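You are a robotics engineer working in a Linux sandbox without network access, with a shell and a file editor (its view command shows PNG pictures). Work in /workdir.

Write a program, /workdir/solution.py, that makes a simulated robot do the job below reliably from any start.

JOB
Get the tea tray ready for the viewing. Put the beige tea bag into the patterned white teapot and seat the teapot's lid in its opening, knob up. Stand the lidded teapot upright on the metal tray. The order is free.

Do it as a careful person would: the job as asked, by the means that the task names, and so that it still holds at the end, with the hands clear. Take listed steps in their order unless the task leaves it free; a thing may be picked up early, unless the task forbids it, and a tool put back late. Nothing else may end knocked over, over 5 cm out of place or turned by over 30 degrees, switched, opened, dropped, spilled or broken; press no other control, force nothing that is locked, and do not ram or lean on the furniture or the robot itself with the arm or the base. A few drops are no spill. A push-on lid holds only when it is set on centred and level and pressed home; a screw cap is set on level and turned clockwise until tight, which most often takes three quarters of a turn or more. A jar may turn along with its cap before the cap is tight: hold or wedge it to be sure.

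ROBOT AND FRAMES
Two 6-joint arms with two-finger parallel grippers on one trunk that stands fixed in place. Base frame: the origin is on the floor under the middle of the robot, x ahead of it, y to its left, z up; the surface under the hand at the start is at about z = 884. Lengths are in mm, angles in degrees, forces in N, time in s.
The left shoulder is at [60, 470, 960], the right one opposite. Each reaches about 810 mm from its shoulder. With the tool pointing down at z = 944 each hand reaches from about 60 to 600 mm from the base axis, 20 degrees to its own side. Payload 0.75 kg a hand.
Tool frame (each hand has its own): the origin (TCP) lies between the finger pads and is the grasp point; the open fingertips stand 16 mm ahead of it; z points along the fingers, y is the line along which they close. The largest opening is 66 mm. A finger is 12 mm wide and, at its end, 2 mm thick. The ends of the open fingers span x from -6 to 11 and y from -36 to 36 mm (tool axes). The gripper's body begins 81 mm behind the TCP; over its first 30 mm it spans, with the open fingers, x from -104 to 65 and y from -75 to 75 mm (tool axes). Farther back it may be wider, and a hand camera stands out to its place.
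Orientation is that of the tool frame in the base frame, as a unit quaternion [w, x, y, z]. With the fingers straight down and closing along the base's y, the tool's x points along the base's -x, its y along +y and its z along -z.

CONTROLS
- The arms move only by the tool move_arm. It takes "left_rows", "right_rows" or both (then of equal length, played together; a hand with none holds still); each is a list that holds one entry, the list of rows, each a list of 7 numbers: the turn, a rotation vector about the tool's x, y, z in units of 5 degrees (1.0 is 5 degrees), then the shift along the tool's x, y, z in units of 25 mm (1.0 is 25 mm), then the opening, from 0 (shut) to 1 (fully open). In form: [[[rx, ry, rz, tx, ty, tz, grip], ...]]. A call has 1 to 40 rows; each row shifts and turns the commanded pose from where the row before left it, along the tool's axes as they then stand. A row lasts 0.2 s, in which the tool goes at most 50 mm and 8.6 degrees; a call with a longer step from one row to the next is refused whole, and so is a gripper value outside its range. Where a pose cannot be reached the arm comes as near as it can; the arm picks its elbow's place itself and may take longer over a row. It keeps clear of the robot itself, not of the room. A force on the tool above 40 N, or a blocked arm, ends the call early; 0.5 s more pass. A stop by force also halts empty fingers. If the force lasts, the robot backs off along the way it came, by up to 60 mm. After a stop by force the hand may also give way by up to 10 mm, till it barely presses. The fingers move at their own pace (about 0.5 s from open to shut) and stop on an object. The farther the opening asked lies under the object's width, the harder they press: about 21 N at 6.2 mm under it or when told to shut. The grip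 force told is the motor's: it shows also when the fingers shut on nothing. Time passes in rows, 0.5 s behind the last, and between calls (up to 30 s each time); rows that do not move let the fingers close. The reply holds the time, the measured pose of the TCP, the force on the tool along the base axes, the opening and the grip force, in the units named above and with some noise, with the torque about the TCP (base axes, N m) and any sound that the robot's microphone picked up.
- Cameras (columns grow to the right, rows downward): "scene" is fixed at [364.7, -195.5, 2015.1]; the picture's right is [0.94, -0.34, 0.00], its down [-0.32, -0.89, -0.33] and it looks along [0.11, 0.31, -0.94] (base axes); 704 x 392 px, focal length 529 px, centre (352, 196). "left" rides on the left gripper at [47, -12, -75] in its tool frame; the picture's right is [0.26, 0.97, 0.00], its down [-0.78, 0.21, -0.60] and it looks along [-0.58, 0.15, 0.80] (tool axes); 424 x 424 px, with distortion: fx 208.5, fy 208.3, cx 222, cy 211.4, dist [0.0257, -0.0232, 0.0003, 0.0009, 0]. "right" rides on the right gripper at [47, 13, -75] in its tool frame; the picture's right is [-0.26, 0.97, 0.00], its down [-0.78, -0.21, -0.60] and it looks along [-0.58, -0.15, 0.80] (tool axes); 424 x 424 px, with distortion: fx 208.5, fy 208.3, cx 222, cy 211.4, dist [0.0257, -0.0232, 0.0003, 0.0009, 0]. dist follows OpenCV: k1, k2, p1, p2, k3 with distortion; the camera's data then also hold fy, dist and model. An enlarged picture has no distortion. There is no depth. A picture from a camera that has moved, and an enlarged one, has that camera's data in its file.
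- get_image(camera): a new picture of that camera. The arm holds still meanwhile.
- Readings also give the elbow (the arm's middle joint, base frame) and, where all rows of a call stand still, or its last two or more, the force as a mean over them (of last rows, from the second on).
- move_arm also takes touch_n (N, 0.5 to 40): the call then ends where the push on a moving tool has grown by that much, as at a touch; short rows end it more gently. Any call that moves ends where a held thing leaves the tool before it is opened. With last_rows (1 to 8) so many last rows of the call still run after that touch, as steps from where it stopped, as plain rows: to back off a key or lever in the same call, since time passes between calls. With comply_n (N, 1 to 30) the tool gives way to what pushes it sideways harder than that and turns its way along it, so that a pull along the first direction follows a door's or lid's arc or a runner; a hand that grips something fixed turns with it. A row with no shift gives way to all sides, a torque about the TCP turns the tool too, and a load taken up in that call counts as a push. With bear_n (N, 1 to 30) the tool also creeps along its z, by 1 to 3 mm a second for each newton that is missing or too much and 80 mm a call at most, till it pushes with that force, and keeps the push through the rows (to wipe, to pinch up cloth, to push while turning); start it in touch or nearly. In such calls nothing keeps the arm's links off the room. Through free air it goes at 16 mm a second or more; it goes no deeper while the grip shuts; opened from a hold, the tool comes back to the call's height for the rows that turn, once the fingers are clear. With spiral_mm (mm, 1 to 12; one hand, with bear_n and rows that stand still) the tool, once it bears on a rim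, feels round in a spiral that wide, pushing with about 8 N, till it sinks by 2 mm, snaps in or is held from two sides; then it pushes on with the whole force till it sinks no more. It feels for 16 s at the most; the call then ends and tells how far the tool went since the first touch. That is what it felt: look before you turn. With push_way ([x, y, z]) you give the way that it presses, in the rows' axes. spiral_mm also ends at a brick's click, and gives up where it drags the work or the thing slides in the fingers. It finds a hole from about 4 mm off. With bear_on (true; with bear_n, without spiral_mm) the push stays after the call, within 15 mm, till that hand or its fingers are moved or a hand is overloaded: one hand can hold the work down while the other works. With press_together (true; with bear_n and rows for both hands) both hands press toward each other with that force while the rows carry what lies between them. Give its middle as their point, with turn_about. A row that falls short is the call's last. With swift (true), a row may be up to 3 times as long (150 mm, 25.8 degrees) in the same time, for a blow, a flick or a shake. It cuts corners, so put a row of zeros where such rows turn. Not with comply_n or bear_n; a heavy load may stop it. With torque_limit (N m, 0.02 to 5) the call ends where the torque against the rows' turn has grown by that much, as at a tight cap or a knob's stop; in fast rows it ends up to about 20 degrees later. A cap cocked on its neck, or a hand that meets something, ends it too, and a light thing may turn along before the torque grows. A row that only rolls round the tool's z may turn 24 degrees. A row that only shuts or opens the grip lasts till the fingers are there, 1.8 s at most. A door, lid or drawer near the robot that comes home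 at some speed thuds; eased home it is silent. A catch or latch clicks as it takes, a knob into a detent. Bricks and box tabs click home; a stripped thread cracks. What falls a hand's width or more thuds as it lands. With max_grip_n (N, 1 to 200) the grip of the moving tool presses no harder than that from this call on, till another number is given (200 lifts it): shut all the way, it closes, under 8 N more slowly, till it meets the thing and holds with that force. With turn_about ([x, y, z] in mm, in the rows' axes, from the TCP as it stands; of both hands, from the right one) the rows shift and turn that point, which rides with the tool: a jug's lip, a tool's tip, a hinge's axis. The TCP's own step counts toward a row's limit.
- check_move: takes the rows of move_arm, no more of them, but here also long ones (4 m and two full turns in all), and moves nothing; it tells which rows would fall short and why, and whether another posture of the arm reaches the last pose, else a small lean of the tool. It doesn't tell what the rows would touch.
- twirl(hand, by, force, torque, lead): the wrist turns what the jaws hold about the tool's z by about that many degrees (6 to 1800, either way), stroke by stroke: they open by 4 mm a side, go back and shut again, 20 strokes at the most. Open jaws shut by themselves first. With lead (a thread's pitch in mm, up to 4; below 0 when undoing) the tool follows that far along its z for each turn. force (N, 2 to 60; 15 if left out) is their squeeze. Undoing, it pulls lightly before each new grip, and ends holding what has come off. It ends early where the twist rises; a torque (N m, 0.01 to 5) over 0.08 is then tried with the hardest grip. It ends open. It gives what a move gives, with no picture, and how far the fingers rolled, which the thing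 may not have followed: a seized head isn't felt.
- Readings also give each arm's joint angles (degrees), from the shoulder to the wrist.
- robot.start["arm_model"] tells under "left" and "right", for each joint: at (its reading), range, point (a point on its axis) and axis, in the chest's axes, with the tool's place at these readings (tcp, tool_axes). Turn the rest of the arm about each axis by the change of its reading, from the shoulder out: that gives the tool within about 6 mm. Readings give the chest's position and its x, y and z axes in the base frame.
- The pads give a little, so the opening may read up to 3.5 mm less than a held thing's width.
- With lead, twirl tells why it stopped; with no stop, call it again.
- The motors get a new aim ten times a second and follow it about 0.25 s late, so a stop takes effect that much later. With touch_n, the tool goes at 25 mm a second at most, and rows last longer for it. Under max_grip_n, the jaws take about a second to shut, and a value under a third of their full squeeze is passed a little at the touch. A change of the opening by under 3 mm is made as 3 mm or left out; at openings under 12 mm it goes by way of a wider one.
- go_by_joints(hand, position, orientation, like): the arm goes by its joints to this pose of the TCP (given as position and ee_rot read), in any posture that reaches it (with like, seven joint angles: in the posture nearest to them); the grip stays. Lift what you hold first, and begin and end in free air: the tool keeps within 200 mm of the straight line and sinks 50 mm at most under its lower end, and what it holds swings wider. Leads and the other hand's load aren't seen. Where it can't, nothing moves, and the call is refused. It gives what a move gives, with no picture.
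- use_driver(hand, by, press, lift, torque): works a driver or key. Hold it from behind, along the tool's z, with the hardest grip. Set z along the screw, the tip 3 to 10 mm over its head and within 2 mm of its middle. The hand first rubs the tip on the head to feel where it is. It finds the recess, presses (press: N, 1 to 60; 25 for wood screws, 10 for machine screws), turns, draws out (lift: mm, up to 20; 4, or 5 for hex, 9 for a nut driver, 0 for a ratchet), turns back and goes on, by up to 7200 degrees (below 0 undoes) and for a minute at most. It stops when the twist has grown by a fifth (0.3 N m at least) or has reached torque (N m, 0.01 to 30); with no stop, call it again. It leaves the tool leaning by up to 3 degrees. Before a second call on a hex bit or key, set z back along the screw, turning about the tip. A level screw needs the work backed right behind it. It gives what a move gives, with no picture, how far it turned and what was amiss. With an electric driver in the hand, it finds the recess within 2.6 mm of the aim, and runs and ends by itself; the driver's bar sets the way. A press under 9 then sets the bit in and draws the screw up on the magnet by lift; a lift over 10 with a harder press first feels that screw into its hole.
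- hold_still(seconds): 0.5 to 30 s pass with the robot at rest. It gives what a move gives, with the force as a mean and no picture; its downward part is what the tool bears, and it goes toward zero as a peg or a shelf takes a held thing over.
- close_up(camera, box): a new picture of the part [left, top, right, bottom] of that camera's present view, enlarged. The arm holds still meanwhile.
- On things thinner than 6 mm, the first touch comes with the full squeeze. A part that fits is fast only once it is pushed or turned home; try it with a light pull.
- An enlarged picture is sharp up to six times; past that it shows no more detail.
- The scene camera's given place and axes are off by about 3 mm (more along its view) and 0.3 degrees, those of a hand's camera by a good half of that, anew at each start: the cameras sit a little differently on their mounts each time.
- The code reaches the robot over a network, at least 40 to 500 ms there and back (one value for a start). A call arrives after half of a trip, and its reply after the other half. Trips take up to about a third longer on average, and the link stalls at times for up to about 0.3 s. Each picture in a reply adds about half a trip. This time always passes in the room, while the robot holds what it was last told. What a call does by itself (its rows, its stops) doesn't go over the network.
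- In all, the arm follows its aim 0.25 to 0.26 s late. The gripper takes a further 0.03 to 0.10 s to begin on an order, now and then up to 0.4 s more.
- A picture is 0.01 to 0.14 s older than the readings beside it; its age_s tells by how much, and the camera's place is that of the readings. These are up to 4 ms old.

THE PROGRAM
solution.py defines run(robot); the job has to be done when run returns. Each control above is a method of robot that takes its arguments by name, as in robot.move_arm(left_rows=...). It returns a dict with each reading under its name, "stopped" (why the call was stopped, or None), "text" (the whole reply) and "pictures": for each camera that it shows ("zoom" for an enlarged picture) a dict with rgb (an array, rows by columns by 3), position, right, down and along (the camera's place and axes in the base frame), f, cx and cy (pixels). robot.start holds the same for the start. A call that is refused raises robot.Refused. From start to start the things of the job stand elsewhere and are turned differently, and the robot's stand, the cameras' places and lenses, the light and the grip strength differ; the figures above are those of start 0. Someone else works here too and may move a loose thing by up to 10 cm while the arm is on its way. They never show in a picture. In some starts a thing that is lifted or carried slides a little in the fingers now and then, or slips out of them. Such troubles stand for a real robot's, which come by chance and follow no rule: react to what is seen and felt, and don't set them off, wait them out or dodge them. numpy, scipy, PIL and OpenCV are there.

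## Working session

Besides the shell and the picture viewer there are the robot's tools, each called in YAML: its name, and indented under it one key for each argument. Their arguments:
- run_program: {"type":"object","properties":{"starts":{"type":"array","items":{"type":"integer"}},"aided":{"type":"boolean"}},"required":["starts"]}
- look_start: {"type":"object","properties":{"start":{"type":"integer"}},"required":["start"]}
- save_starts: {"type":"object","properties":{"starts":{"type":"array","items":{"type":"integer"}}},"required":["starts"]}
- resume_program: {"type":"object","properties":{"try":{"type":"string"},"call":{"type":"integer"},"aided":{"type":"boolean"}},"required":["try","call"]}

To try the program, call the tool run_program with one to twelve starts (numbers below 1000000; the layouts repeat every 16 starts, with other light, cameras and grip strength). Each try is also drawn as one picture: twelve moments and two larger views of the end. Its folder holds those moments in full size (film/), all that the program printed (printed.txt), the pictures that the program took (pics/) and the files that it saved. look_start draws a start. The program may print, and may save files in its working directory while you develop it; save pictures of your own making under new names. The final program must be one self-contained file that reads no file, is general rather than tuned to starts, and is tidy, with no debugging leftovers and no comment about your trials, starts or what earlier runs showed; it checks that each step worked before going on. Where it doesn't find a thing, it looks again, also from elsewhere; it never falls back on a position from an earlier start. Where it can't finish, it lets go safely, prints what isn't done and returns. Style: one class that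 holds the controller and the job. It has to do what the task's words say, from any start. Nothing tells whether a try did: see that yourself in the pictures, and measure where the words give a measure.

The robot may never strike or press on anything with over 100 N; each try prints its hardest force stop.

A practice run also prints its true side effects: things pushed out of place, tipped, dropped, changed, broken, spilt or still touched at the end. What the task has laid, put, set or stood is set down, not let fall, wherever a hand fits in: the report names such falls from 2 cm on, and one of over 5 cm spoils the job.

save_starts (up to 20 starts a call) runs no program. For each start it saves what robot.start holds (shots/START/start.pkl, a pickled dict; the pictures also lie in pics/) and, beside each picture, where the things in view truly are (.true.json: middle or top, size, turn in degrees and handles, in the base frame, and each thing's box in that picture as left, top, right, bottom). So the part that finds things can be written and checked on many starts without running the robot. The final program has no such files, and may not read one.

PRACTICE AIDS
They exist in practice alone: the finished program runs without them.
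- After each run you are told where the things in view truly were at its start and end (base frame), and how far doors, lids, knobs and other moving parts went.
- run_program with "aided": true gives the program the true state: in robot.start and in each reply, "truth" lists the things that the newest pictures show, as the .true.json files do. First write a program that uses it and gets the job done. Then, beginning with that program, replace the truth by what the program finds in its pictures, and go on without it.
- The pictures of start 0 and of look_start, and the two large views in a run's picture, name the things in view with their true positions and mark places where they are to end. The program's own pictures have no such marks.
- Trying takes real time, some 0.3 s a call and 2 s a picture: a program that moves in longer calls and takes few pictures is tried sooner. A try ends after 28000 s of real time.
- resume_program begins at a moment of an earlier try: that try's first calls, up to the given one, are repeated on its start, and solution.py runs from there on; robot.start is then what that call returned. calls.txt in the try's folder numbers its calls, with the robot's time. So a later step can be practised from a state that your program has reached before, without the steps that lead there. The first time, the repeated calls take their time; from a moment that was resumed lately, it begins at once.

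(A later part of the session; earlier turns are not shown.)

```bash
cd /workdir && cat sight.py things.py
```

```text
    # ---- pictures

    @staticmethod
    def as_view(picture, camera):
        axes = np.array([picture["right"], picture["down"], picture["along"]], float).T
        rgb = np.ascontiguousarray(picture["rgb"], np.uint8)
        return SimpleNamespace(camera=camera, eye=np.array(picture["position"], float), f=picture["f"],
                               axes=Rotation.from_matrix(axes).as_matrix(), rgb=rgb.astype(np.float32),
                               centre=np.array([picture["cx"], picture["cy"]]) - 0.5,
                               grey=cv2.cvtColor(rgb, cv2.COLOR_RGB2GRAY).astype(np.float32))

    def view(self, camera, point=None, reach=None):
        """A new picture, enlarged to show reach mm all round the point if one is given."""
        whole = self.as_view(self.robot.start["pictures"][camera], camera)
        size = np.array(whole.grey.shape[::-1])
        box = np.r_[0, 0, size]
        if camera in SIDES:
            whole.joints = self.joints(camera)
            self.place_view(whole)
        if point is not None:
            half = size / 2 * np.clip(2 * reach * whole.f / np.linalg.norm(point - whole.eye) / size[1], 1 / 6, 1)
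            middle = np.clip(self.project(whole, point), half, size - half)
            box = np.r_[middle - half, middle + half].round()
        return self.close_up(camera, box)

    def close_up(self, camera, box=HAND_VIEW):
        view = self.as_view(self.call("close_up", camera=camera, box=[int(v) for v in box])["pictures"]["zoom"], camera)
        if camera in SIDES:
            R = view.axes @ self.mount[camera].axes.T
            view.joints = self.inverse(camera, view.eye - R @ self.mount[camera].eye, R)
            self.place_view(view)
        return view

    def place_view(self, view):
        mount = self.mount[view.camera]
        view.pose = p, R = self.true_pose(view.camera, view.joints)
        view.eye, view.axes = p + R @ (mount.eye + mount.shift), R @ mount.axes

    @staticmethod
    def project(view, points):
        d = (points - view.eye) @ view.axes
        return d[..., :2] / np.maximum(d[..., 2:], 1e-3) * view.f + view.centre

    @staticmethod
    def sample(image, pixels):
        """The image at these pixels; NaN outside of it."""
        flat = np.clip(pixels, -9, 9999).astype(np.float32).reshape(-1, pixels.shape[-2], 2)
        values = cv2.remap(image, flat[..., 0], flat[..., 1], cv2.INTER_LINEAR, borderValue=(math.nan,) * 4)
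        return values.reshape(pixels.shape[:-1] + image.shape[2:])

    @staticmethod
    def lattice(reach, step):
        steps = step * np.arange(-round(reach / step), round(reach / step) + 1)
        return np.stack(np.meshgrid(steps, steps, [0.0]), axis=-1)[:, :, 0]

    # ---- outlines in pictures

    def outline(self, view, shape, at, lean=np.eye(3), gap=3.0):
        """The edges of a turned shape as the view sees them: points and outward ways, in the shape's own axes."""
        eye = lean.T @ (view.eye - at)
        rings = np.array(shape.smooth + shape.sharp)
        points, ways = [], []
        for i, (radius, height, bead) in enumerate(rings):
            count = max(int(2 * np.pi * (radius + bead) / gap), 24)
            spoke = self.way(np.arange(count) * 360 / count)
            ring = radius * spoke + height * UP
            outward = self.unit(np.cross(np.cross(UP, spoke), eye - ring))
            ring += bead * outward
            support = np.c_[np.linalg.norm(outward[:, :2], axis=1), outward[:, 2], np.ones(count)] @ rings.T
            hiding = (rings[:, 0] > 10) & ((rings[:, 1] > height) | (i < len(shape.smooth)))
            seen = ~np.any(support[:, hiding] > support[:, [i]] + 0.15, axis=1)
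            points.append(ring[seen])
            ways.append(outward[seen])
        return np.vstack(points), np.vstack(ways)

    def tray_outline(self, yaw):
        quarter = self.way(np.array([0] * 8 + [22, 45, 68] + [90] * 12))
        points = TRAY_CORNER * quarter + np.r_[TRAY_SIZE - TRAY_CORNER, 0.6 * TRAY_RIM]
        points[:8, 1] *= (np.arange(8) + 0.5) / 8
        points[11:, 0] *= (np.arange(12) + 0.5) / 12
        mirrors = np.array([[x, y, 1] for x in (-1, 1) for y in (-1, 1)])[:, None]
        return [(part * mirrors).reshape(-1, 3) @ self.about_z(yaw).T for part in (points, quarter)]

    def across(self, view, points, outward):
        """Pixels of an outline's points and their outward ways in the picture."""
        at = self.project(view, points)
        return at, self.unit(self.project(view, points + 0.1 * outward) - at)

    @staticmethod
    def grain(view, blur, signed=False, faint=0.4):
        """The way of every brightness slope that is more than faint, as a complex number; squared unless signed."""
        grey = cv2.GaussianBlur(view.grey, (0, 0), 0.8)
        slope = (cv2.Sobel(grey, -1, 1, 0) + 1j * cv2.Sobel(grey, -1, 0, 1)) / 8
        field = (slope / np.hypot(np.abs(slope), 2 * np.median(np.abs(slope)) + faint)) ** (2 - signed)
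        if view.camera in SIDES and not signed:
            field *= cv2.erode(view.grey, np.ones((5, 5))) > 0.25 * np.percentile(view.grey, 90)
        return cv2.GaussianBlur(np.dstack([field.real, field.imag]).astype(np.float32), (0, 0), max(blur, 0.3))

    def agreement(self, view, grain, points, outward, shifts=np.zeros((1, 3)), signed=False):
        """How well the grain runs along an outline, for each of its shifts: about 0 by chance, 1 at best."""
        normal = (self.across(view, points, outward)[1] @ [1, 1j]) ** (2 - signed)
        field = np.nan_to_num(self.sample(grain, self.project(view, points + shifts[:, None])))
        return (field[..., 0] @ normal.real + field[..., 1] @ normal.imag) / len(points)

    def seek(self, view, shape, near, reach, step):
        """Places for an upright shape within reach of a point, as (score, place) with the best first."""
        grain = self.grain(view, 0.4 * step * view.f / np.linalg.norm(near - view.eye), shape.signed)
        cell = self.lattice(min(7 * step, reach), step).reshape(-1, 3)
        found = []
        for middle in near + self.lattice(reach, 15 * step + 0.1).reshape(-1, 3):
            if np.isfinite(self.sample(view.grey, self.project(view, middle + cell[:, None] + 40 * UP))).any():
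                points, outward = self.outline(view, shape, middle, gap=5.0)
                score = self.agreement(view, grain, middle + points, outward, cell, shape.signed)
                found.append((score.max(), middle + cell[score.argmax()]))
        found.sort(key=lambda pair: -pair[0])
        return [(score, at) for i, (score, at) in enumerate(found[:40])
                if all(np.linalg.norm(at - other) > 30 for _, other in found[:i])]

    def edges(self, view, points, outward, reach, signed):
        """Seeks the strongest edge across each point; if signed, one that is brighter on its outer side."""
        at, normal = self.across(view, points, outward)
        along = normal[:, ::-1] * [-1, 1]
        steps = np.arange(-reach - 2, reach + 2.01, 0.5)
        profile = np.mean([self.sample(view.grey, (at + k * along)[:, None] + steps[:, None] * normal[:, None])
                           for k in range(-2, 3)], axis=0)
        slope = np.nan_to_num(2 * gaussian_filter1d(profile, 2.0, axis=1, order=1, mode="nearest"))
        slope = slope if signed else np.abs(slope)
        best = slope[:, 4:-4].argmax(axis=1) + 4
        before, peak, after = (slope[np.arange(len(best)), best + k] for k in (-1, 0, 1))
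        offset = steps[best] + 0.5 * np.clip(0.5 * (before - after) / np.minimum(before - 2 * peak + after, -1e-6), -1, 1)
        return at + offset[:, None] * normal, normal, peak, profile.min(axis=1)

    def fit_outline(self, view, outline, firmness, signed, reaches):
        """Fits outline(x) -> (points, outward ways) to the picture's edges. Gives x and the share that agrees."""
        x = np.zeros(len(firmness))
        finger = 0.25 * np.percentile(view.grey, 90) if view.camera in SIDES and not signed else -1
        for reach in reaches:
            found, normal, strength, darkest = self.edges(view, *outline(x), reach, signed)
            used = (strength > 0.6) & (darkest > finger)

            def gaps(x):
                return np.sum((self.project(view, outline(x)[0]) - found) * normal, axis=1)

            def misfit(x):
                gap = gaps(x)[used]
                return np.r_[0.4 * np.sign(gap) * np.sqrt(np.log1p((gap / 0.4) ** 2)), x * firmness]

            x = least_squares(misfit, x, max_nfev=20).x
        return x, np.mean(used & (np.abs(gaps(x)) < 0.7))

    def fit(self, view, shape, at, lean=np.eye(3), rise=0.05, tilt=0.05, reaches=(6, 4, 2, 2)):
        """Fits a turned shape; rise and tilt hold its height and lean back. It tilts about its first sharp ring."""
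        points, outward = self.outline(view, shape, at, lean, 2.0)
        pivot = shape.sharp[0][1] * UP

        def pose(x):
            R = self.turn([x[3], x[4], 0]) @ lean
            return at + x[:3] + (lean - R) @ pivot, R

        def placed(x):
            p, R = pose(x)
            return p + points @ R.T, outward @ R.T

        x, share = self.fit_outline(view, placed, np.array([1e-3, 1e-3, rise, tilt, tilt]), shape.signed, reaches)
        p, R = pose(x)
        score = self.agreement(view, self.grain(view, 0.8, shape.signed), *placed(x), signed=shape.signed)[0]
        return SimpleNamespace(at=p, lean=R, top=p + R @ pivot, share=share, score=score)

    def pinpoint(self, view, shape, near, reach):
        """The best fit of an upright shape within reach of a point."""
        found = self.seek(view, shape, near, reach, 3.0)
        at = self.seek(view, shape, found[0][1], 5, 1.0)[0][1] if found else near
        if view.camera == "scene":
            return self.fit(view, shape, at, rise=3.0, tilt=3.0)
        ray = self.unit(view.eye - at - shape.sharp[0][1] * UP)
        return max((self.fit(view, shape, at + nearer * ray) for nearer in (-6, 0, 6)), key=lambda fit: fit.share)

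    def find_mount(self, view):
        """Finds how the camera truly sits on the hand from the outline of the open fingertips."""
        points, edge, outward = [], [], []
        for side in (-1, 1):
            for back in range(2, 26, 2):
                points.append([-1.5 - 0.33 * back, side * (33 + 0.085 * back), 15.2 - back])
                edge.append([0.33, -0.085 * side, 1])
                outward.append([-1, 0, 0])
            for x in range(7):
                points.append([0.5 + x, side * 33, 15.2])
                edge.append([1, 0, 0])
                outward.append([0, 0, 1])
        mount = self.mount[view.camera]
        own = SimpleNamespace(**{**vars(view), "eye": mount.eye, "axes": mount.axes})
        across = self.unit(np.cross(edge, points - mount.eye))
        across *= np.sign(np.sum(across * outward, axis=1, keepdims=True))
        shift, share = self.fit_outline(own, lambda x: (points - x, across), np.full(3, 1e-3), True, (14, 8, 3, 3))
        if share > 0.8 and np.linalg.norm(shift) < 12:
            mount.shift = shift
            self.place_view(view)

    # ---- things in pictures

    def beyond_tray(self, points):
        """How far points lie beyond the tray's flat, along its length and its width."""
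        return np.abs((points[..., :2] - self.tray.at[:2]) @ self.about_z(self.tray.yaw)[:2, :2]) - TRAY_FLAT

    def on_bare_counter(self, points):
        off_pot = np.linalg.norm((points - self.pot.at)[..., :2], axis=-1) > 45
        return off_pot & (self.beyond_tray(points).max(axis=-1) > 25)

    def floor_under(self, point):
        return COUNTER_Z + TRAY_FLOOR * (self.beyond_tray(point).max() < 0)

    def is_white(self, view, point):
        grey = self.sample(view.grey, self.project(view, point + self.lattice(18, 3.0)))
        return np.percentile(np.nan_to_num(grey), 20) > 0.55 * np.percentile(view.grey, 80)

    @staticmethod
    def peaks(score, places, least, apart):
        """A map's peaks as (score, place), with the best first."""
        found = (score > least) & (score == cv2.dilate(score, np.ones((apart, apart))))
        return sorted(zip(score[found], places[found]), key=lambda pair: -pair[0])

    def around(self, image, radius):
        """Twelve copies of a map, shifted so that each shows one of the neighbours at that radius."""
        spokes = (radius * self.way(np.arange(0, 360, 30))[:, :2]).round().astype(int)
        return np.array([np.roll(image, spoke, (0, 1)) for spoke in spokes])

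    def spout_holes(self, view, near, reach):
        """The places under black dots with a bright lip, as the spout's mouth is."""
        places = near + self.lattice(reach + 7, 1.0)
        pixels = self.project(view, places + POT_HEIGHT * UP)
        grey = np.nan_to_num(self.sample(cv2.GaussianBlur(view.grey, (0, 0), 0.6), pixels))
        lip = np.sort(np.max([self.around(grey, radius) for radius in (3.2, 4.6, 6)], axis=0), axis=0)[1]
        depth = (lip - 2 * cv2.blur(grey, (3, 3))) / np.percentile(view.grey, 80)
        return [at for _, at in self.peaks(depth[7:-7, 7:-7], places[7:-7, 7:-7], 0.25, 15)]

    def seek_pot(self, view, near, reach):
        found = self.seek(view, OPEN_POT, near, reach, 4.0)[:2]
        return self.seek(view, LIDDED_POT, near, reach, 3.0)[:3] + found if self.bag_in else found

    def measure_pot(self, view, near):
        """The open or lidded pot near a point, as a body at the right distance from a spout's mouth, or None."""
        holes = self.spout_holes(view, near, 110 + SPOUT_OUT)[:8]
        places = np.reshape(holes, (-1, 1, 3)) + SPOUT_OUT * self.way(np.arange(360.0))
        for shape, least in ((OPEN_POT, 0.8), (LIDDED_POT, 0.22)) if holes else ():
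            grain = self.grain(view, 1.5 * view.f / np.linalg.norm(near - view.eye), shape.signed)
            points, outward = self.outline(view, shape, near)
            score = self.agreement(view, grain, near + points, outward, places.reshape(-1, 3) - near, shape.signed)
            hole, at = holes[score.argmax() // 360], places.reshape(-1, 3)[score.argmax()]
            fit = self.pinpoint(view, shape, np.r_[at[:2], self.floor_under(at)], 4)
            lidded = self.is_white(view, fit.top)
            if (fit.score > least and lidded == (shape is LIDDED_POT)
                    and abs(np.linalg.norm((fit.at - hole)[:2]) - SPOUT_OUT) < 7):
                return SimpleNamespace(at=np.r_[fit.at[:2], self.floor_under(at)], yaw=self.heading(fit.at - hole),
                                       lidded=lidded)
        return None

    def seek_lid(self, view, near, reach):
        return [(score, at) for score, at in self.seek(view, LID, near, reach, 3.0) if self.on_bare_counter(at)]

    def measure_lid(self, view, near):
        fit = self.pinpoint(view, LID, np.r_[near[:2], COUNTER_Z], 20)
        if fit.score > 0.38 and self.is_white(view, fit.top) and self.on_bare_counter(fit.at):
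            return SimpleNamespace(at=np.r_[fit.at[:2], COUNTER_Z])
        return None

    @staticmethod
    def yellowness(rgb):
        return (rgb[..., 0] - rgb[..., 2]) / (rgb.sum(axis=-1) + 60)

    def seek_bag(self, view, near, reach):
        """Places of bag-sized patches that are yellower than all round them, as (score, place) with the best first."""
        places = near + self.lattice(reach + 45, 3.0)
        rgb = self.sample(view.rgb, self.project(view, places + 8 * UP))
        lit = np.nan_to_num(rgb.max(axis=-1)) > 0.3 * np.percentile(view.grey, 90)
        yellow = cv2.blur(np.where(lit, self.yellowness(rgb), np.median(self.yellowness(view.rgb))), (7, 7))
        score = yellow - np.sort(self.around(yellow, 14), axis=0)[-2]
        return self.peaks(np.where(self.on_bare_counter(places), score, 0), places, 0.008, 21)

    def measure_bag(self, view, near):
        """The place and heading of a bag that lies at about this point, or None."""
        rgb = self.sample(view.rgb, self.project(view, near + self.lattice(50, 1.0) + 8 * UP))
        lit = np.nan_to_num(rgb.max(axis=-1)) > 0.3 * np.percentile(view.grey, 90)
        if lit[42:59, 42:59].mean() < 0.7:
            return None
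        ground = np.percentile(self.yellowness(rgb[lit]), 35)
        yellow = cv2.GaussianBlur(np.where(lit, self.yellowness(rgb) - ground, 0), (0, 0), 1.0)
        level = np.median(yellow[42:59, 42:59])
        patches = cv2.connectedComponents(cv2.morphologyEx(np.uint8(yellow > 0.6 * level), cv2.MORPH_OPEN, np.ones((7, 7))))[1]
        if not (0.015 < level < 0.16 and patches[50, 50]):
            return None
        (x, y), sides, yaw = cv2.minAreaRect(np.argwhere(patches == patches[50, 50])[:, ::-1].astype(np.float32))
        if min(sides) > 16 and 28 < max(sides) < 62:
            return SimpleNamespace(at=near + [x - 50, y - 50, 0], yaw=yaw)
        return None

    def yellow_at(self, view, point, radius):
        """The yellowness of the pixels within that radius of a point."""
        rows, columns = np.indices(view.grey.shape)
        x, y = self.project(view, point)
        inside = np.hypot(columns - x, rows - y) < radius * view.f / np.linalg.norm(point - view.eye)
        return cv2.GaussianBlur(self.yellowness(view.rgb), (0, 0), 1.0)[inside]

    def match_tray(self, view, near, reach, step, yaws):
        """The best score, place and heading for the tray's rim."""
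        grain = self.grain(view, max(0.5 * step, 4) * view.f / np.linalg.norm(near - view.eye), faint=8.0)
        shifts = self.lattice(reach, step).reshape(-1, 3)
        best = -1, near, 0
        for yaw in yaws:
            points, outward = self.tray_outline(yaw)
            score = self.agreement(view, grain, near + points, outward, shifts)
            if score.max() > best[0]:
                best = score.max(), near + shifts[score.argmax()], yaw
        return best

    def seek_tray(self, view, near, reach):
        return [self.match_tray(view, near, min(reach, 420), 10.0, range(0, 180, 5))[:2]]

    def measure_tray(self, view, near):
        """The tray at about this point, with the cups on it as columns of (place, radius, top), or None."""
        _, at, yaw = self.match_tray(view, near, 30, 6.0, range(0, 180, 3))
        score, at, yaw = self.match_tray(view, at, 9, 1.0, yaw + np.arange(-3, 3.1, 0.5))
        if score < 0.24:
            return None
        cups, columns, top = [], [], COUNTER_Z + TRAY_FLOOR + CUP_HEIGHT
        for score, cup in self.seek(view, CUP, at + TRAY_FLOOR * UP, 210, 2.0):
            if score > 0.5 and all(np.linalg.norm(cup - other) > 75 for other in cups):
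                cups.append(cup)
                columns += [(cup, 44, top)] + [(handle, 11, top - 6) for handle in self.cup_handles(view, cup)]
        return SimpleNamespace(at=at, yaw=yaw, columns=columns)

    def cup_handles(self, view, at):
        """Where a cup's handle may be: two edges run out from the cup there for a handle's length, and no farther."""
        grain = self.grain(view, 0.7, faint=1.0)
        turns = self.about_z(np.arange(0, 360, 3))

        def edges(outs):
            points = np.array([[out, side, 48] for out in outs for side in (-6, 6)])
            return np.array([self.agreement(view, grain, at + points @ R.T, np.tile(R[:, 1], (len(points), 1)))[0]
                             for R in turns])

        score = edges(range(48, 63, 2)) - np.maximum(maximum_filter1d(edges(range(76, 100, 4)), 5, mode="wrap"), 0)
        likely = (score > 0.7 * score.max()) & (score == maximum_filter1d(score, 9, mode="wrap"))
        return at + 58 * turns[likely, :, 0]
```

```bash
cd /workdir && cat job.py
```

```text
    # ---- choosing poses

    def obstacles(self, *names):
        """The cups and the named things as upright columns of (place, radius, top)."""
        columns = list(self.tray.columns)
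        if "pot" in names:
            columns += [(self.pot.at + along * self.way(self.pot.yaw), radius, self.pot.at[2] + top)
                        for along, radius, top in POT_COLUMNS + ((0, 25, 121),) * self.pot.lidded]
        if "lid" in names and self.lid and not self.pot.lidded:
            columns.append((self.lid.at, 35, self.lid.at[2] + 32))
        return columns

    @staticmethod
    def squeeze(room):
        """The cost of having only so much room."""
        return np.where(room > 7, 0.2 * np.maximum(30 - room, 0) ** 2, NEVER)

    def strain(self, hand, p, R):
        """The cost of poses near the joints' limits; a nearly straight elbow turns friction into false force."""
        error = self.belief[self.slot[hand]]
        q = self.inverse(hand, p - error[8:11], R) - error[:6]
        leeway = self.leeway(q)
        cost = 3 * np.maximum(12 - leeway, 0) + 0.15 * np.maximum(58 - q[..., 2], 0) ** 2
        return np.where((leeway > 3) & (q[..., 2] > 36), cost, NEVER)

    def crowding(self, p, R, width, columns):
        """The cost of the hand coming near the columns, or its body near the counter."""
        fingers = [[3 + x * (5 + 0.33 * back), y * (width / 2 + 3 + 0.42 * back), 16 - back]
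                   for back in (0, 22, 44, 66, 88) for x in (-1, 1) for y in (-1, 1)]
        points = p[..., None, :] + np.vstack([HAND_BODY, fingers]) @ R.swapaxes(-1, -2)
        room = points[..., :len(HAND_BODY), 2].min(axis=-1) - COUNTER_Z
        for at, radius, top in columns:
            gap = np.maximum(np.linalg.norm((points - at)[..., :2], axis=-1) - radius, points[..., 2] - top)
            room = np.minimum(room, gap.min(axis=-1))
        return 0.5 * np.maximum(25 - room, 0) ** 2

    def stances(self, hand, tips, backs, columns, width=40, most=45, roll=0):
        """Attitudes by heading and lean, and the cost of each for fingertips that stand so far back from the tips."""
        aside, lean = np.arange(-90, 91, 7.5)[:, None], np.arange(0, most + 1, 3)
        R = self.attitude(self.heading(tips[0] - self.shoulder(hand)) + aside, lean, roll)
        cost = lean + 0.4 * np.abs(aside)
        for p in (tip - R @ FINGERTIP - back * R[..., 2] for tip in tips for back in backs):
            cost = cost + 4 * self.strain(hand, p, R) + self.crowding(p, R, width, columns)
        return cost, R

    def cheapest(self, cost, choices, what):
        self.require(cost.min() < NEVER, f"{what} is out of reach")
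        return choices[np.unravel_index(cost.argmin(), cost.shape)]

    # ---- getting about

    def overhead(self, hand, p, R):
        """The pose raised to the height for free travel, and drawn in if that is out of reach."""
        p = np.r_[p[:2], max(p[2], CLEAR_Z)]
        inward = self.way(self.heading(self.shoulder(hand) - p))
        for _ in range(20):
            if self.joints_for(hand, p, R)[2] > 45:
                break
            p = p + 10 * inward
        return p

    def rise(self, hand):
        p, R = self.true_pose(hand)
        if p[2] < CLEAR_Z - 25:
            self.line(hand, self.overhead(hand, p, R), R, 30)

    def travel(self, hand, p, R):
        """Goes over everything to a pose in free air."""
        self.rise(hand)
        top = self.overhead(hand, p, R)
        self.swing(hand, top, R)
        if np.linalg.norm(top - p) > 1:
            self.line(hand, p, R, 25)

    def back_off(self, hand, distance, step=15.0):
        p, R = self.true_pose(hand)
        self.line(hand, p - distance * R[:, 2], R, step)

    def park(self, *hands):
        for hand in hands:
            heading = 60 if hand == "left" else 0
            place = self.shoulder(hand) + 240 * self.way(heading) + 210 * UP
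            if np.linalg.norm(self.true_pose(hand)[0] - place) > 60:
                self.travel(hand, place, self.attitude(heading))

    def look_at(self, hand, point, back, roll=0, aside=0.0):
        """Points the fingers at a point from so far back, or from farther if need be; aside is along the tool's x."""
        for back in back + np.arange(0, 300, 40):
            cost, R = self.stances(hand, [point], [back], self.obstacles("pot", "lid"), 66, 57, roll)
            p = point - R @ np.array([aside, 0, back])
            cost += 4 * self.strain(hand, p, R)
            if cost.min() < 150:
                break
        self.travel(hand, self.cheapest(cost, p, "a place to look from"), self.cheapest(cost, R, "a place to look from"))

    # ---- finding things

    def lookouts(self):
        """Ever more thorough looks: each is a camera, with the middle and the reach of what it is to search."""
        yield "scene", WORK_MIDDLE, 540
        for x, y in ((-110, 270), (-110, -270), (-110, 0), (170, 200), (170, -200)):
            yield "scene", WORK_MIDDLE + [x, y, 0], 250
        for hand, heading in (("left", 0), ("left", -30), ("left", -60), ("right", 60), ("right", 30)):
            self.park(*(other for other in SIDES if other != hand))
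            below = np.r_[(self.shoulder(hand) + 320 * self.way(heading))[:2], COUNTER_Z]
            self.travel(hand, below + 245 * UP, self.attitude(heading))
            yield hand, below, 260

    def find(self, last, seek, measure, size):
        """Looks for a thing where it last was, then everywhere; each likely place gets an enlarged picture."""
        found = last and measure(self.view("scene", last.at, size), last.at)
        for camera, middle, reach in () if found else self.lookouts():
            places = [at for _, at in seek(self.view(camera, middle, reach), middle, reach)
                      if all(np.linalg.norm(at - wrong) > 30 for wrong in self.mistaken)]
            for at in places[:4]:
                found = measure(self.view(camera, at, size), at)
                if found:
                    found.by_hand = camera in SIDES
                    self.park(*SIDES)
                    return found
        if not found:
            self.mistaken = []
        return found

    def survey(self):
        self.park(*SIDES)
        tray = self.find(self.tray, self.seek_tray, self.measure_tray, 250)
        self.require(tray, "the tray is not to be seen")
        self.tray = tray
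        pot = self.find(self.pot, self.seek_pot, self.measure_pot, 200)
        self.require(pot, "the teapot is not to be seen")
        self.pot = pot
        self.learn_from_scene("pot", pot.at, 30 if getattr(pot, "by_hand", False) else 2.5 if pot.lidded else 1.2)
        self.lid_seated = self.lid_seated and pot.lidded
        self.ground += [pot.at, tray.at]

    def see_pot(self, hand, reach=120):
        """Looks for the pot from where the hand is, and takes in what that tells of pot and arm; None if not seen."""
        view = self.close_up(hand)
        if self.opening[hand] == 1 and not self.mount[hand].shift.any():
            self.find_mount(view)
        fit = self.pinpoint(view, LIDDED_POT if self.pot.lidded else OPEN_POT, self.pot.at, reach)
        if fit.share < 0.48 or fit.score < (0.3 if self.pot.lidded else 0.55) or fit.lean[2, 2] < 0.97:
            return None
        spread = [1.5, 1.5, 2, 3, 3] if self.pot.lidded else np.array([0.7, 0.7, 0.9, 0.7, 0.7]) / fit.share
        self.pot.at = self.learn_from_hand(view, "pot", fit, self.floor_under(self.pot.at), spread)
        return view

    def calibrate(self, hand):
        """Learns how the arm and its camera truly stand from looks at the pot, which has to stay put meanwhile."""
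        before, at, seen = (self.belief, self.doubt.copy()), self.pot.at, 0
        try:
            for back, roll in ((110, 0), (75, 45), (65, -30), (100, -15), (90, 20)):
                if seen < 3:
                    self.look_at(hand, self.pot.at + POT_HEIGHT * UP, back, roll)
                    seen += bool(self.see_pot(hand, 70))
            self.survey()
            self.require(np.linalg.norm(self.pot.at - at) < 8, "the teapot was moved")
            self.require(seen >= 2, f"the {hand} hand does not see the teapot")
        except RuntimeError:
            self.belief, self.doubt = before
            raise
        self.calibrated.add(hand)

    def choose_hand(self, taking, placing):
        """The hand that best takes a thing and places it; failing that, one that can pass it on over the counter."""
        direct = min(SIDES, key=lambda hand: np.min(taking[hand] + placing[hand]))
        hand = direct if np.min(taking[direct] + placing[direct]) < 900 else min(SIDES, key=lambda hand: np.min(taking[hand]))
        if hand not in self.calibrated:
            self.calibrate(hand)
        return hand

    # ---- the tea bag

    def bag_stances(self, hand):
        cost, R = self.stances(hand, [self.bag.at + 3 * UP], (0, 70), self.obstacles("pot", "lid"), 56)
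        askew = (self.heading(R[..., 1]) - self.bag.yaw + 45) % 90 - 45
        return cost + 0.06 * askew**2, R

    def mouth_stances(self, hand):
        return self.stances(hand, [self.pot.at + POT_HEIGHT * UP], (-25, 30, 100), self.obstacles(), most=39)

    def holds_bag(self, hand):
        view = self.close_up(hand)
        p, R = view.pose
        ground = np.median(self.yellowness(view.rgb[view.grey > np.percentile(view.grey, 70)]))
        return np.percentile(self.yellow_at(view, p + R @ FINGERTIP, 16), 97) > ground + 0.11

    def bag_shows_inside(self, hand):
        for back, aside in ((65, 15), (65, 45), (90, 0)):
            self.look_at(hand, self.pot.at + POT_HEIGHT * UP, back, aside=aside)
            view = self.see_pot(hand)
            if view:
                plain, yellowest = np.percentile(self.yellow_at(view, self.pot.at + POT_HEIGHT * UP, 25), [15, 98])
                if yellowest > plain + 0.13:
                    return True
        return False

    def pick_up_bag(self, hand):
        for back, move in ((85, self.travel), (45, self.line)):
            R = self.cheapest(*self.bag_stances(hand), "the tea bag")
            move(hand, self.bag.at - back * R[:, 2], R)
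            view = self.close_up(hand)
            seen = [self.measure_bag(view, at) for _, at in self.seek_bag(view, self.bag.at, 15)[:2]]
            if not any(seen):
                self.mistaken.append(self.bag.at)
            self.require(any(seen), "the tea bag is not where it was seen")
            self.bag = next(filter(None, seen))
        R = self.cheapest(*self.bag_stances(hand), "the tea bag")
        self.grip(hand, 56)
        self.settle(hand, self.bag.at + 28 * UP - R @ FINGERTIP, R, 2.5, 15)
        self.line(hand, self.bag.at + 12 * UP - R @ FINGERTIP, R, 6)
        self.require(self.touch_down(hand, 35), "the fingers do not meet the counter")
        self.grip(hand, 0)
        self.load = SimpleNamespace(name="bag", hand=hand, base=FINGERTIP, level=R)
        self.back_off(hand, 45)
        self.require(self.holds_bag(hand), "the tea bag is not in the fingers")

    def put_bag_in(self):
        bag = self.find(self.bag, self.seek_bag, self.measure_bag, 70)
        if not bag and self.bag_let_in:
            self.bag_in = True
            return
        self.require(bag, "the tea bag is not to be seen")
        self.bag, self.bag_let_in = bag, False
        self.ground.append(bag.at)
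        hand = self.choose_hand(*({hand: stances(hand)[0].min() for hand in SIDES}
                                  for stances in (self.bag_stances, self.mouth_stances)))
        self.pick_up_bag(hand)
        for _ in range(4):
            R, at = self.cheapest(*self.mouth_stances(hand), "the teapot"), self.pot.at
            self.travel(hand, at + POT_HEIGHT * UP - 105 * R[:, 2], R)
            self.require(self.see_pot(hand), "the teapot is not where it was seen")
            if np.linalg.norm(self.pot.at - at) < 25:
                self.line(hand, self.pot.at + POT_HEIGHT * UP - 55 * R[:, 2], R)
                self.require(self.see_pot(hand), "the teapot is not where it was seen")
                if np.linalg.norm(self.pot.at - at) < 25:
                    break
        self.require(self.holds_bag(hand), "the tea bag has slipped out")
        mouth, deep = self.pot.at + POT_HEIGHT * UP - R @ FINGERTIP, 30 * R[2, 2] ** 2
        self.settle(hand, mouth - 16 * R[:, 2], R, 1.5, 15)
        for depth, width in ((deep, 22), (deep / 2, 36)):
            self.line(hand, mouth + depth * R[:, 2], R, 8)
            self.grip(hand, width)
        self.load, self.bag_let_in = None, True
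        self.back_off(hand, 65)
        self.grip(hand, 66)
        self.bag_in = self.bag_shows_inside(hand)

    # ---- the lid

    def knob_stances(self, hand):
        columns = self.obstacles() if self.pot.lidded else self.obstacles("pot")
        return self.stances(hand, [self.lid.at + (KNOB_HEIGHT - 6) * UP], (0, 75), columns, 36)

    def seat_stances(self, hand):
        knob = self.pot.at + (LID_SEAT + KNOB_HEIGHT - 6) * UP
        return self.stances(hand, [knob, knob + 45 * UP], (0, 40), self.obstacles(), 36)

    def holds_lid(self, hand):
        return 10 < self.reading[hand + "_grip_width"] < 18

    def pick_up_lid(self, hand):
        cost, R = self.knob_stances(hand)
        onward = np.minimum(self.seat_stances(hand)[0].min(axis=0), 900 + 2 * np.abs(3 * np.arange(cost.shape[1]) - 33))
        R, floor = self.cheapest(cost + onward, R, "the lid"), self.lid.at[2]
        for back, move in ((80, self.travel), (40, self.line)):
            move(hand, self.lid.at + KNOB_HEIGHT * UP - back * R[:, 2], R)
            view = self.close_up(hand)
            fit = self.pinpoint(view, LID, self.lid.at, 30 if back == 80 else 10)
            if fit.score < 0.27:
                self.mistaken.append(self.lid.at)
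            self.require(fit.score >= 0.27, "the lid is not where it was seen")
            if self.pot.lidded:
                self.lid.at = fit.at + KNOB_HEIGHT * (fit.lean[:, 2] - UP)
            elif fit.share > 0.5 or back == 80:
                self.lid.at = self.learn_from_hand(view, "lid", fit, floor, np.array([0.6, 0.6, 1, 2, 2]) / fit.share**2)
        self.grip(hand, 36)
        self.settle(hand, self.lid.at + KNOB_HEIGHT * UP - R @ PAD, R, 0.7, 10)
        self.grip(hand, 0)
        self.require(self.holds_lid(hand), "the lid's knob is not in the fingers")
        p, R = self.true_pose(hand)
        self.load = SimpleNamespace(name="lid", hand=hand, base=PAD - KNOB_HEIGHT * R[2], level=R)
        self.pot.lidded = False
        self.line(hand, p + 20 * UP, R, 8)

    def see_held_lid(self, view):
        """Finds how the lid now hangs in the fingers."""
        p, R = view.pose
        lean = R @ self.load.level.T
        knob = p + R @ self.load.base + KNOB_HEIGHT * lean[:, 2]
        leans = [self.turn(swung * R[:, 1]) @ lean for swung in (0, -8, 8, -16, 16)]
        fit = max((self.fit(view, LID, knob - KNOB_HEIGHT * lean[:, 2], lean, 0.2, 0.1, (10, 5, 2, 2)) for lean in leans),
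< truncated lines 295-306 >
...  def pot_shows_under_lid(self, hand):
        view = self.close_up(hand)
        points, outward = self.outline(view, POT_BODY, self.pot.at)
        shifts = self.lattice(4, 1.0).reshape(-1, 3)
        return self.agreement(view, self.grain(view, 1.0), self.pot.at + points, outward, shifts).max() > 0.17

    def lid_sits_level(self, hand):
        """Judges the lid on the pot by the first look that shows it well."""
        for back, roll in ((55, 0), (60, 40), (60, -40)):
            self.look_at(hand, self.pot.at + (LID_SEAT + 8) * UP, back, roll)
            view = self.close_up(hand)
            fit = self.pinpoint(view, LID, self.pot.at + LID_SEAT * UP, 10)
            off = fit.top - self.pot.at - (LID_SEAT + LID.sharp[0][1]) * UP
            if fit.share > 0.45 and fit.lean[2, 2] > math.cos(math.radians(6)) and np.linalg.norm(off) < 8:
                return True
        return False

    def put_lid_on(self):
        if self.pot.lidded:
            self.lid = SimpleNamespace(at=self.pot.at + LID_SEAT * UP)
        else:
            lid = self.find(self.lid, self.seek_lid, self.measure_lid, 70)
            self.require(lid, "the lid is not to be seen")
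            self.lid = lid
            self.ground.append(lid.at)
            self.learn_from_scene("lid", lid.at, 30 if getattr(lid, "by_hand", False) else 3)
        hand = self.choose_hand(*({hand: stances(hand)[0].min(axis=0) for hand in SIDES}
                                  for stances in (self.knob_stances, self.seat_stances)))
        self.pick_up_lid(hand)
        p, R = self.true_pose(hand)
        self.line(hand, np.r_[p[:2], self.pot.at[2] + LID_SEAT + 35 - (R @ self.load.base)[2]], R)
        steady = 0
        for _ in range(6):
            seat, R = self.pot.at + LID_SEAT * UP, self.level_at(hand, self.pot.at)
            beside = seat + (35, 25)[steady] * UP + (58, 48)[steady] * R[:, 1] - R @ self.load.base
            self.require(self.strain(hand, beside, R) < NEVER, "the teapot is out of reach")
            self.line(hand, beside, R)
            view = self.see_pot(hand)
            self.require(view, "the teapot is not where it was seen")
            self.require(self.holds_lid(hand), "the lid has slipped out")
            self.see_held_lid(view)
            steady = steady + 1 if np.linalg.norm(self.pot.at + LID_SEAT * UP - seat) < 20 else 0
            if steady == 2:
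                break
        R = self.level_at(hand, self.pot.at)
        seat = self.pot.at + LID_SEAT * UP - R @ self.load.base
        self.line(hand, seat + 20 * UP, R)
        self.settle(hand, seat + 12 * UP, R, 0.8, 8)
        for height in (8, 4, 1):
            self.line(hand, seat + height * UP, R, 4)
        self.require(self.pot_shows_under_lid(hand) or self.touch_down(hand, 8), "the teapot is not under the lid")
        self.grip(hand, 36)
        self.load, self.pot.lidded = None, True
        self.back_off(hand, 45)
        self.grip(hand, 66)
        self.lid_seated = self.lid_sits_level(hand)

    # ---- the pot

    def hold_pose(self, hold, at, yaw):
        R = self.attitude(yaw + hold.side + 180, hold.lean, hold.roll)
        return at + hold.out * self.way(yaw + hold.side) + hold.up * UP - R @ FINGERTIP, R

    def inset(self, at):
        """How far the pot's foot is within the tray's flat."""
        return -self.beyond_tray(at).max(axis=-1) - POT_FOOT

    def room(self, at, yaw):
        """How far the held pot stays from the cups and from the tray when its foot is at these places."""
        cups = rim = np.inf
        for along, across, radius, underside in HELD_COLUMNS:
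            column = at + self.about_z(yaw) @ [along, across, underside]
            for centre, size, top in self.tray.columns:
                gap = np.linalg.norm((column - centre)[..., :2], axis=-1) - radius - size
                cups = np.minimum(cups, np.where(column[..., 2] < top + 22, gap, np.inf))
            if underside < TRAY_RIM + 6:
                rim = np.minimum(rim, np.linalg.norm(np.maximum(self.beyond_tray(column) - 15, 0), axis=-1) - radius)
        return cups, rim

    def taking_cost(self, hand, hold, at, yaw):
        p, R = self.hold_pose(hold, at, yaw)
        back = p - 45 * R[..., 2]
        return 4 * sum(self.strain(hand, q, R) for q in (p, back, back + 50 * UP))

    @staticmethod
    def flood(ends, toll, steps):
        """The least cost from each node of a lattice to an end."""
        cost = np.minimum(ends + toll, NEVER)
        while True:
            better = np.minimum(cost, toll + grey_erosion(cost, structure=-steps, mode="wrap"))
            if np.array_equal(better, cost):
                return cost
            cost = better

    def plan_pot(self):
        """The next move of the pot: onto the tray or, where that is awkward, to a better stand on the counter."""
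        x, y, _ = self.pot.at
        low_end, high_end = np.min(self.ground, axis=0), np.max(self.ground, axis=0)
        xs = x + 15 * np.arange(-int((x - low_end[0]) / 15 + 0.5) - 1, (high_end[0] + 150 - x) / 15)
        ys = y + 15 * np.arange(-int((y - low_end[1] + 220) / 15), (high_end[1] + 220 - y) / 15)
        yaw = self.pot.yaw + 10.0 * np.arange(36)
        at = np.stack(np.meshgrid(xs, ys, [COUNTER_Z], indexing="ij"), axis=-1)
        here = np.abs(xs - x).argmin(), np.abs(ys - y).argmin(), 0
        fence = np.pad(np.zeros((len(xs) - 2, len(ys) - 2, 1)), [(1, 1), (1, 1), (0, 0)], constant_values=NEVER)
        steps = 15 * np.linalg.norm(np.indices((3, 3, 3)) - 1, axis=0)
        passing, standing = (self.room(at + lift * UP, yaw)[0] + 0 * fence for lift in (LOW_LIFT, TRAY_FLOOR))
        plans, onward = [], NEVER
        for hand in SIDES:
            low, high = (self.strain(hand, *self.hold_pose(BRACED, at + lift * UP, yaw)) for lift in (LOW_LIFT, HIGH_LIFT))
            over = high + 150 < low + self.squeeze(passing)
            toll = fence + np.where(over, high + 150, low + self.squeeze(passing))
            cost = self.flood(6 * (self.squeeze(standing) + self.squeeze(self.inset(at)) + low), toll, steps)
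            total = cost + self.taking_cost(hand, BRACED, at, yaw) + 600 * (hand not in self.calibrated)
            onward = np.minimum(onward, total)
            plans.append((total[here], hand, BRACED, cost, toll, np.where(over, HIGH_LIFT, LOW_LIFT)))
        if min(plan[0] for plan in plans) > 2500:
            clear = np.minimum(standing, self.room(at, yaw)[1] + 10)
            tight = self.squeeze(np.maximum(clear, 8 * (clear >= clear[here] - 2)))
            stands = onward + 6 * self.squeeze(clear) + NEVER * ((at[..., 1] < low_end[1]) | (at[..., 1] > high_end[1]))
            for hand in SIDES:
                for hold in (BRACED, *PINCHES):
                    taking = self.taking_cost(hand, hold, self.pot.at, self.pot.yaw)
                    if taking < NEVER:
                        lift = 22.0 * (hold is BRACED)
                        toll = fence + tight + 20 + self.strain(hand, *self.hold_pose(hold, at + lift * UP, yaw))
                        cost = self.flood(stands, toll, steps)
                        extra = 700 + 500 * (hold is not BRACED) + 500 * (hold.side > 0) + 600 * (hand not in self.calibrated)
                        plans.append((cost[here] + taking + extra, hand, hold, cost, toll, np.full(cost.shape, lift)))
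        total, hand, hold, cost, toll, lifts = min(plans, key=lambda plan: plan[0])
        self.require(total < NEVER, "there is no way to bring the teapot onto the tray")
        nodes, moves = [np.array(here)], np.indices((3, 3, 3)).reshape(3, -1).T - 1
        while True:
            around = nodes[-1] + moves
            index = around[:, 0], around[:, 1], around[:, 2] % 36
            rest = np.where(steps.ravel() > 0, cost[index] + steps.ravel(), np.inf)
            if rest.min() + toll[index][13] > cost[index][13] + 1e-6:
                break
            nodes.append(around[rest.argmin()])
        i, j, k = np.array(nodes).T
        way = np.c_[xs[i], ys[j], COUNTER_Z + maximum_filter1d(lifts[i, j, k % 36], 3), self.pot.yaw + 10.0 * k]
        return SimpleNamespace(hand=hand, hold=hold, way=way, cost=total)

    def spout_is_gone(self):
        """Whether the scene camera has a free view of where the spout's mouth should be, and it is not there."""
        spot = self.pot.at - SPOUT_OUT * self.way(self.pot.yaw)
        view = self.view("scene", spot, 100)
        return not self.spout_holes(view, spot, 20) and self.is_white(view, spot + POT_HEIGHT * UP)

    def tray_has_moved(self):
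        view = self.view("scene", self.tray.at, 330)
        there = self.match_tray(view, self.tray.at, 10, 5.0, [self.tray.yaw])[0]
        return self.match_tray(view, self.tray.at, 110, 5.0, [self.tray.yaw])[0] > there + 0.08

    def holds_pot(self, hand):
        return 3 < self.reading[hand + "_grip_width"] < 28

    def take_hold_of_pot(self, hand, hold):
        p, R = self.hold_pose(hold, self.pot.at, self.pot.yaw)
        self.travel(hand, p - 45 * R[:, 2] + 50 * UP, R)
        self.see_pot(hand, 12)
        p, R = self.hold_pose(hold, self.pot.at, self.pot.yaw)
        self.require(not self.spout_is_gone(), "the teapot was moved")
        self.line(hand, p - 45 * R[:, 2], R)
        self.grip(hand, 44)
        self.require(not self.spout_is_gone(), "the teapot was moved")
        self.settle(hand, p + 9 * self.way(self.pot.yaw + hold.side), R, 1.5, 10)
        self.line(hand, p, R, 4)
        self.grip(hand, 0)
        self.require(self.holds_pot(hand), "the teapot is not in the fingers")
        self.load = SimpleNamespace(name="pot", hand=hand, hold=hold, way=[])

    def carry_pot(self, way):
        """Takes the held pot along a way of (x, y, z, heading), with its corners rounded."""
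        hand, hold = self.load.hand, self.load.hold
        way = gaussian_filter1d(np.pad(np.repeat(way, 2, axis=0), [(4, 6), (0, 0)], "edge"), 1.6, axis=0, mode="nearest")
        self.settle(hand, *self.hold_pose(hold, way[0, :3], way[0, 3]), 3 if hold is BRACED else 10, 8)
        for part in np.array_split(way, math.ceil(len(way) / 24)):
            self.require(self.holds_pot(hand), "the teapot has slipped out")
            self.follow(hand, [self.joints_for(hand, *self.hold_pose(hold, node[:3], node[3])) for node in part])
            self.load.way += list(part[::2])
        self.settle(hand, *self.hold_pose(hold, way[-1, :3], way[-1, 3]), 3 if hold is BRACED else 10, 8)

    def set_pot_down(self, node):
        hand, hold = self.load.hand, self.load.hold
        self.pot.at, self.pot.yaw = np.r_[node[:2], self.floor_under(node)], node[3]
        if hold is BRACED:
            self.line(hand, *self.hold_pose(hold, self.pot.at + 18 * UP, self.pot.yaw), 5)
            self.require(self.touch_down(hand, 45), "nothing bears the teapot")
        self.grip(hand, 36)
        self.load = None
        self.back_off(hand, 60, 12)
        self.grip(hand, 66)

    def move_pot(self):
        plan = self.plan_pot()
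        if plan.hand not in self.calibrated:
            self.calibrate(plan.hand)
        self.take_hold_of_pot(plan.hand, plan.hold)
        plan.way[0, :2] = self.pot.at[:2]
        self.carry_pot(plan.way)
        self.require(self.holds_pot(plan.hand), "the teapot has slipped out")
        self.require(not self.tray_has_moved(), "the tray was moved")
        self.set_pot_down(plan.way[-1])

    # ---- the whole job

    def lay_down_load(self):
        """Lays the bag or the lid on a free part of the counter, as near to the other hand as may be."""
        hand, base = self.load.hand, self.load.base
        low_end, high_end = np.min(self.ground, axis=0), np.max(self.ground, axis=0)
        places = np.stack(np.meshgrid(np.arange(low_end[0], high_end[0], 10), np.arange(low_end[1] - 60, high_end[1], 10),
                                      [COUNTER_Z]), axis=-1).reshape(-1, 3)
        R, other = self.level_at(hand, places), self.shoulder(hand) * [1, -1, 1]
        room = self.beyond_tray(places).max(axis=-1) - 15
        for at, radius, _ in self.obstacles("pot", "lid" if self.load.name == "bag" else None):
            room = np.minimum(room, np.linalg.norm((places - at)[:, :2], axis=-1) - radius)
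        cost = (self.squeeze(room - 45) + 4 * self.strain(hand, places - R @ base, R)
                + self.crowding(places - R @ base, R, 56, self.obstacles("pot")) + np.linalg.norm(places - other, axis=-1))
        place, R = (self.cheapest(cost, choices, "a free place") for choices in (places, R))
        self.travel(hand, place + 18 * UP - R @ base, R)
        self.touch_down(hand, 40)

    def let_go(self):
        """Sets down whatever is still held, and clears both hands."""
        load = self.load
        if load and load.name == "pot" and self.holds_pot(load.hand) and load.way:
            way = np.array(load.way[::-1])
            self.carry_pot(way)
            self.set_pot_down(way[-1])
        elif load and load.name == "pot" and self.holds_pot(load.hand):
            self.touch_down(load.hand, HIGH_LIFT + 30)
        elif load and load.name != "pot":
            self.back_off(load.hand, 30)
            if (self.holds_lid if load.name == "lid" else self.holds_bag)(load.hand):
                self.lay_down_load()
        self.load = None
        for hand in SIDES:
            if self.opening[hand] < 1 or self.true_pose(hand)[0][2] < CLEAR_Z - 60:
                self.grip(hand, max(36, 66 * self.opening[hand]))
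                self.back_off(hand, 50)
                self.grip(hand, 66)
        self.park(*SIDES)

    def steps_left(self):
        on_tray = self.pot and self.inset(self.pot.at) > -4
        return [(step, name) for done, step, name in
                ((self.bag_in, self.put_bag_in, "put the tea bag into the teapot"),
                 (self.lid_seated, self.put_lid_on, "seat the lid on the teapot"),
                 (on_tray, self.move_pot, "stand the teapot on the tray")) if not done]

    def work(self):
        troubles = (RuntimeError, self.robot.Refused)
        for _ in range(16):
            try:
                self.let_go()
                self.survey()
                if not self.steps_left():
                    print("Done: the lidded teapot stands on the tray with the tea bag in it.")
                    return
                for hand in SIDES:
                    near = np.linalg.norm(self.pot.at - self.shoulder(hand)) < 760
                    if near and hand not in self.calibrated and not self.pot.lidded:
                        self.calibrate(hand)
                step, name = self.steps_left()[0]
                print("Next:", name)
                step()
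            except troubles as trouble:
                print("Trouble:", trouble)
        try:
            self.let_go()
        except troubles as trouble:
            print("Trouble:", trouble)
        print("Not done:", "; ".join(name for _, name in self.steps_left()) or "the last check")
```

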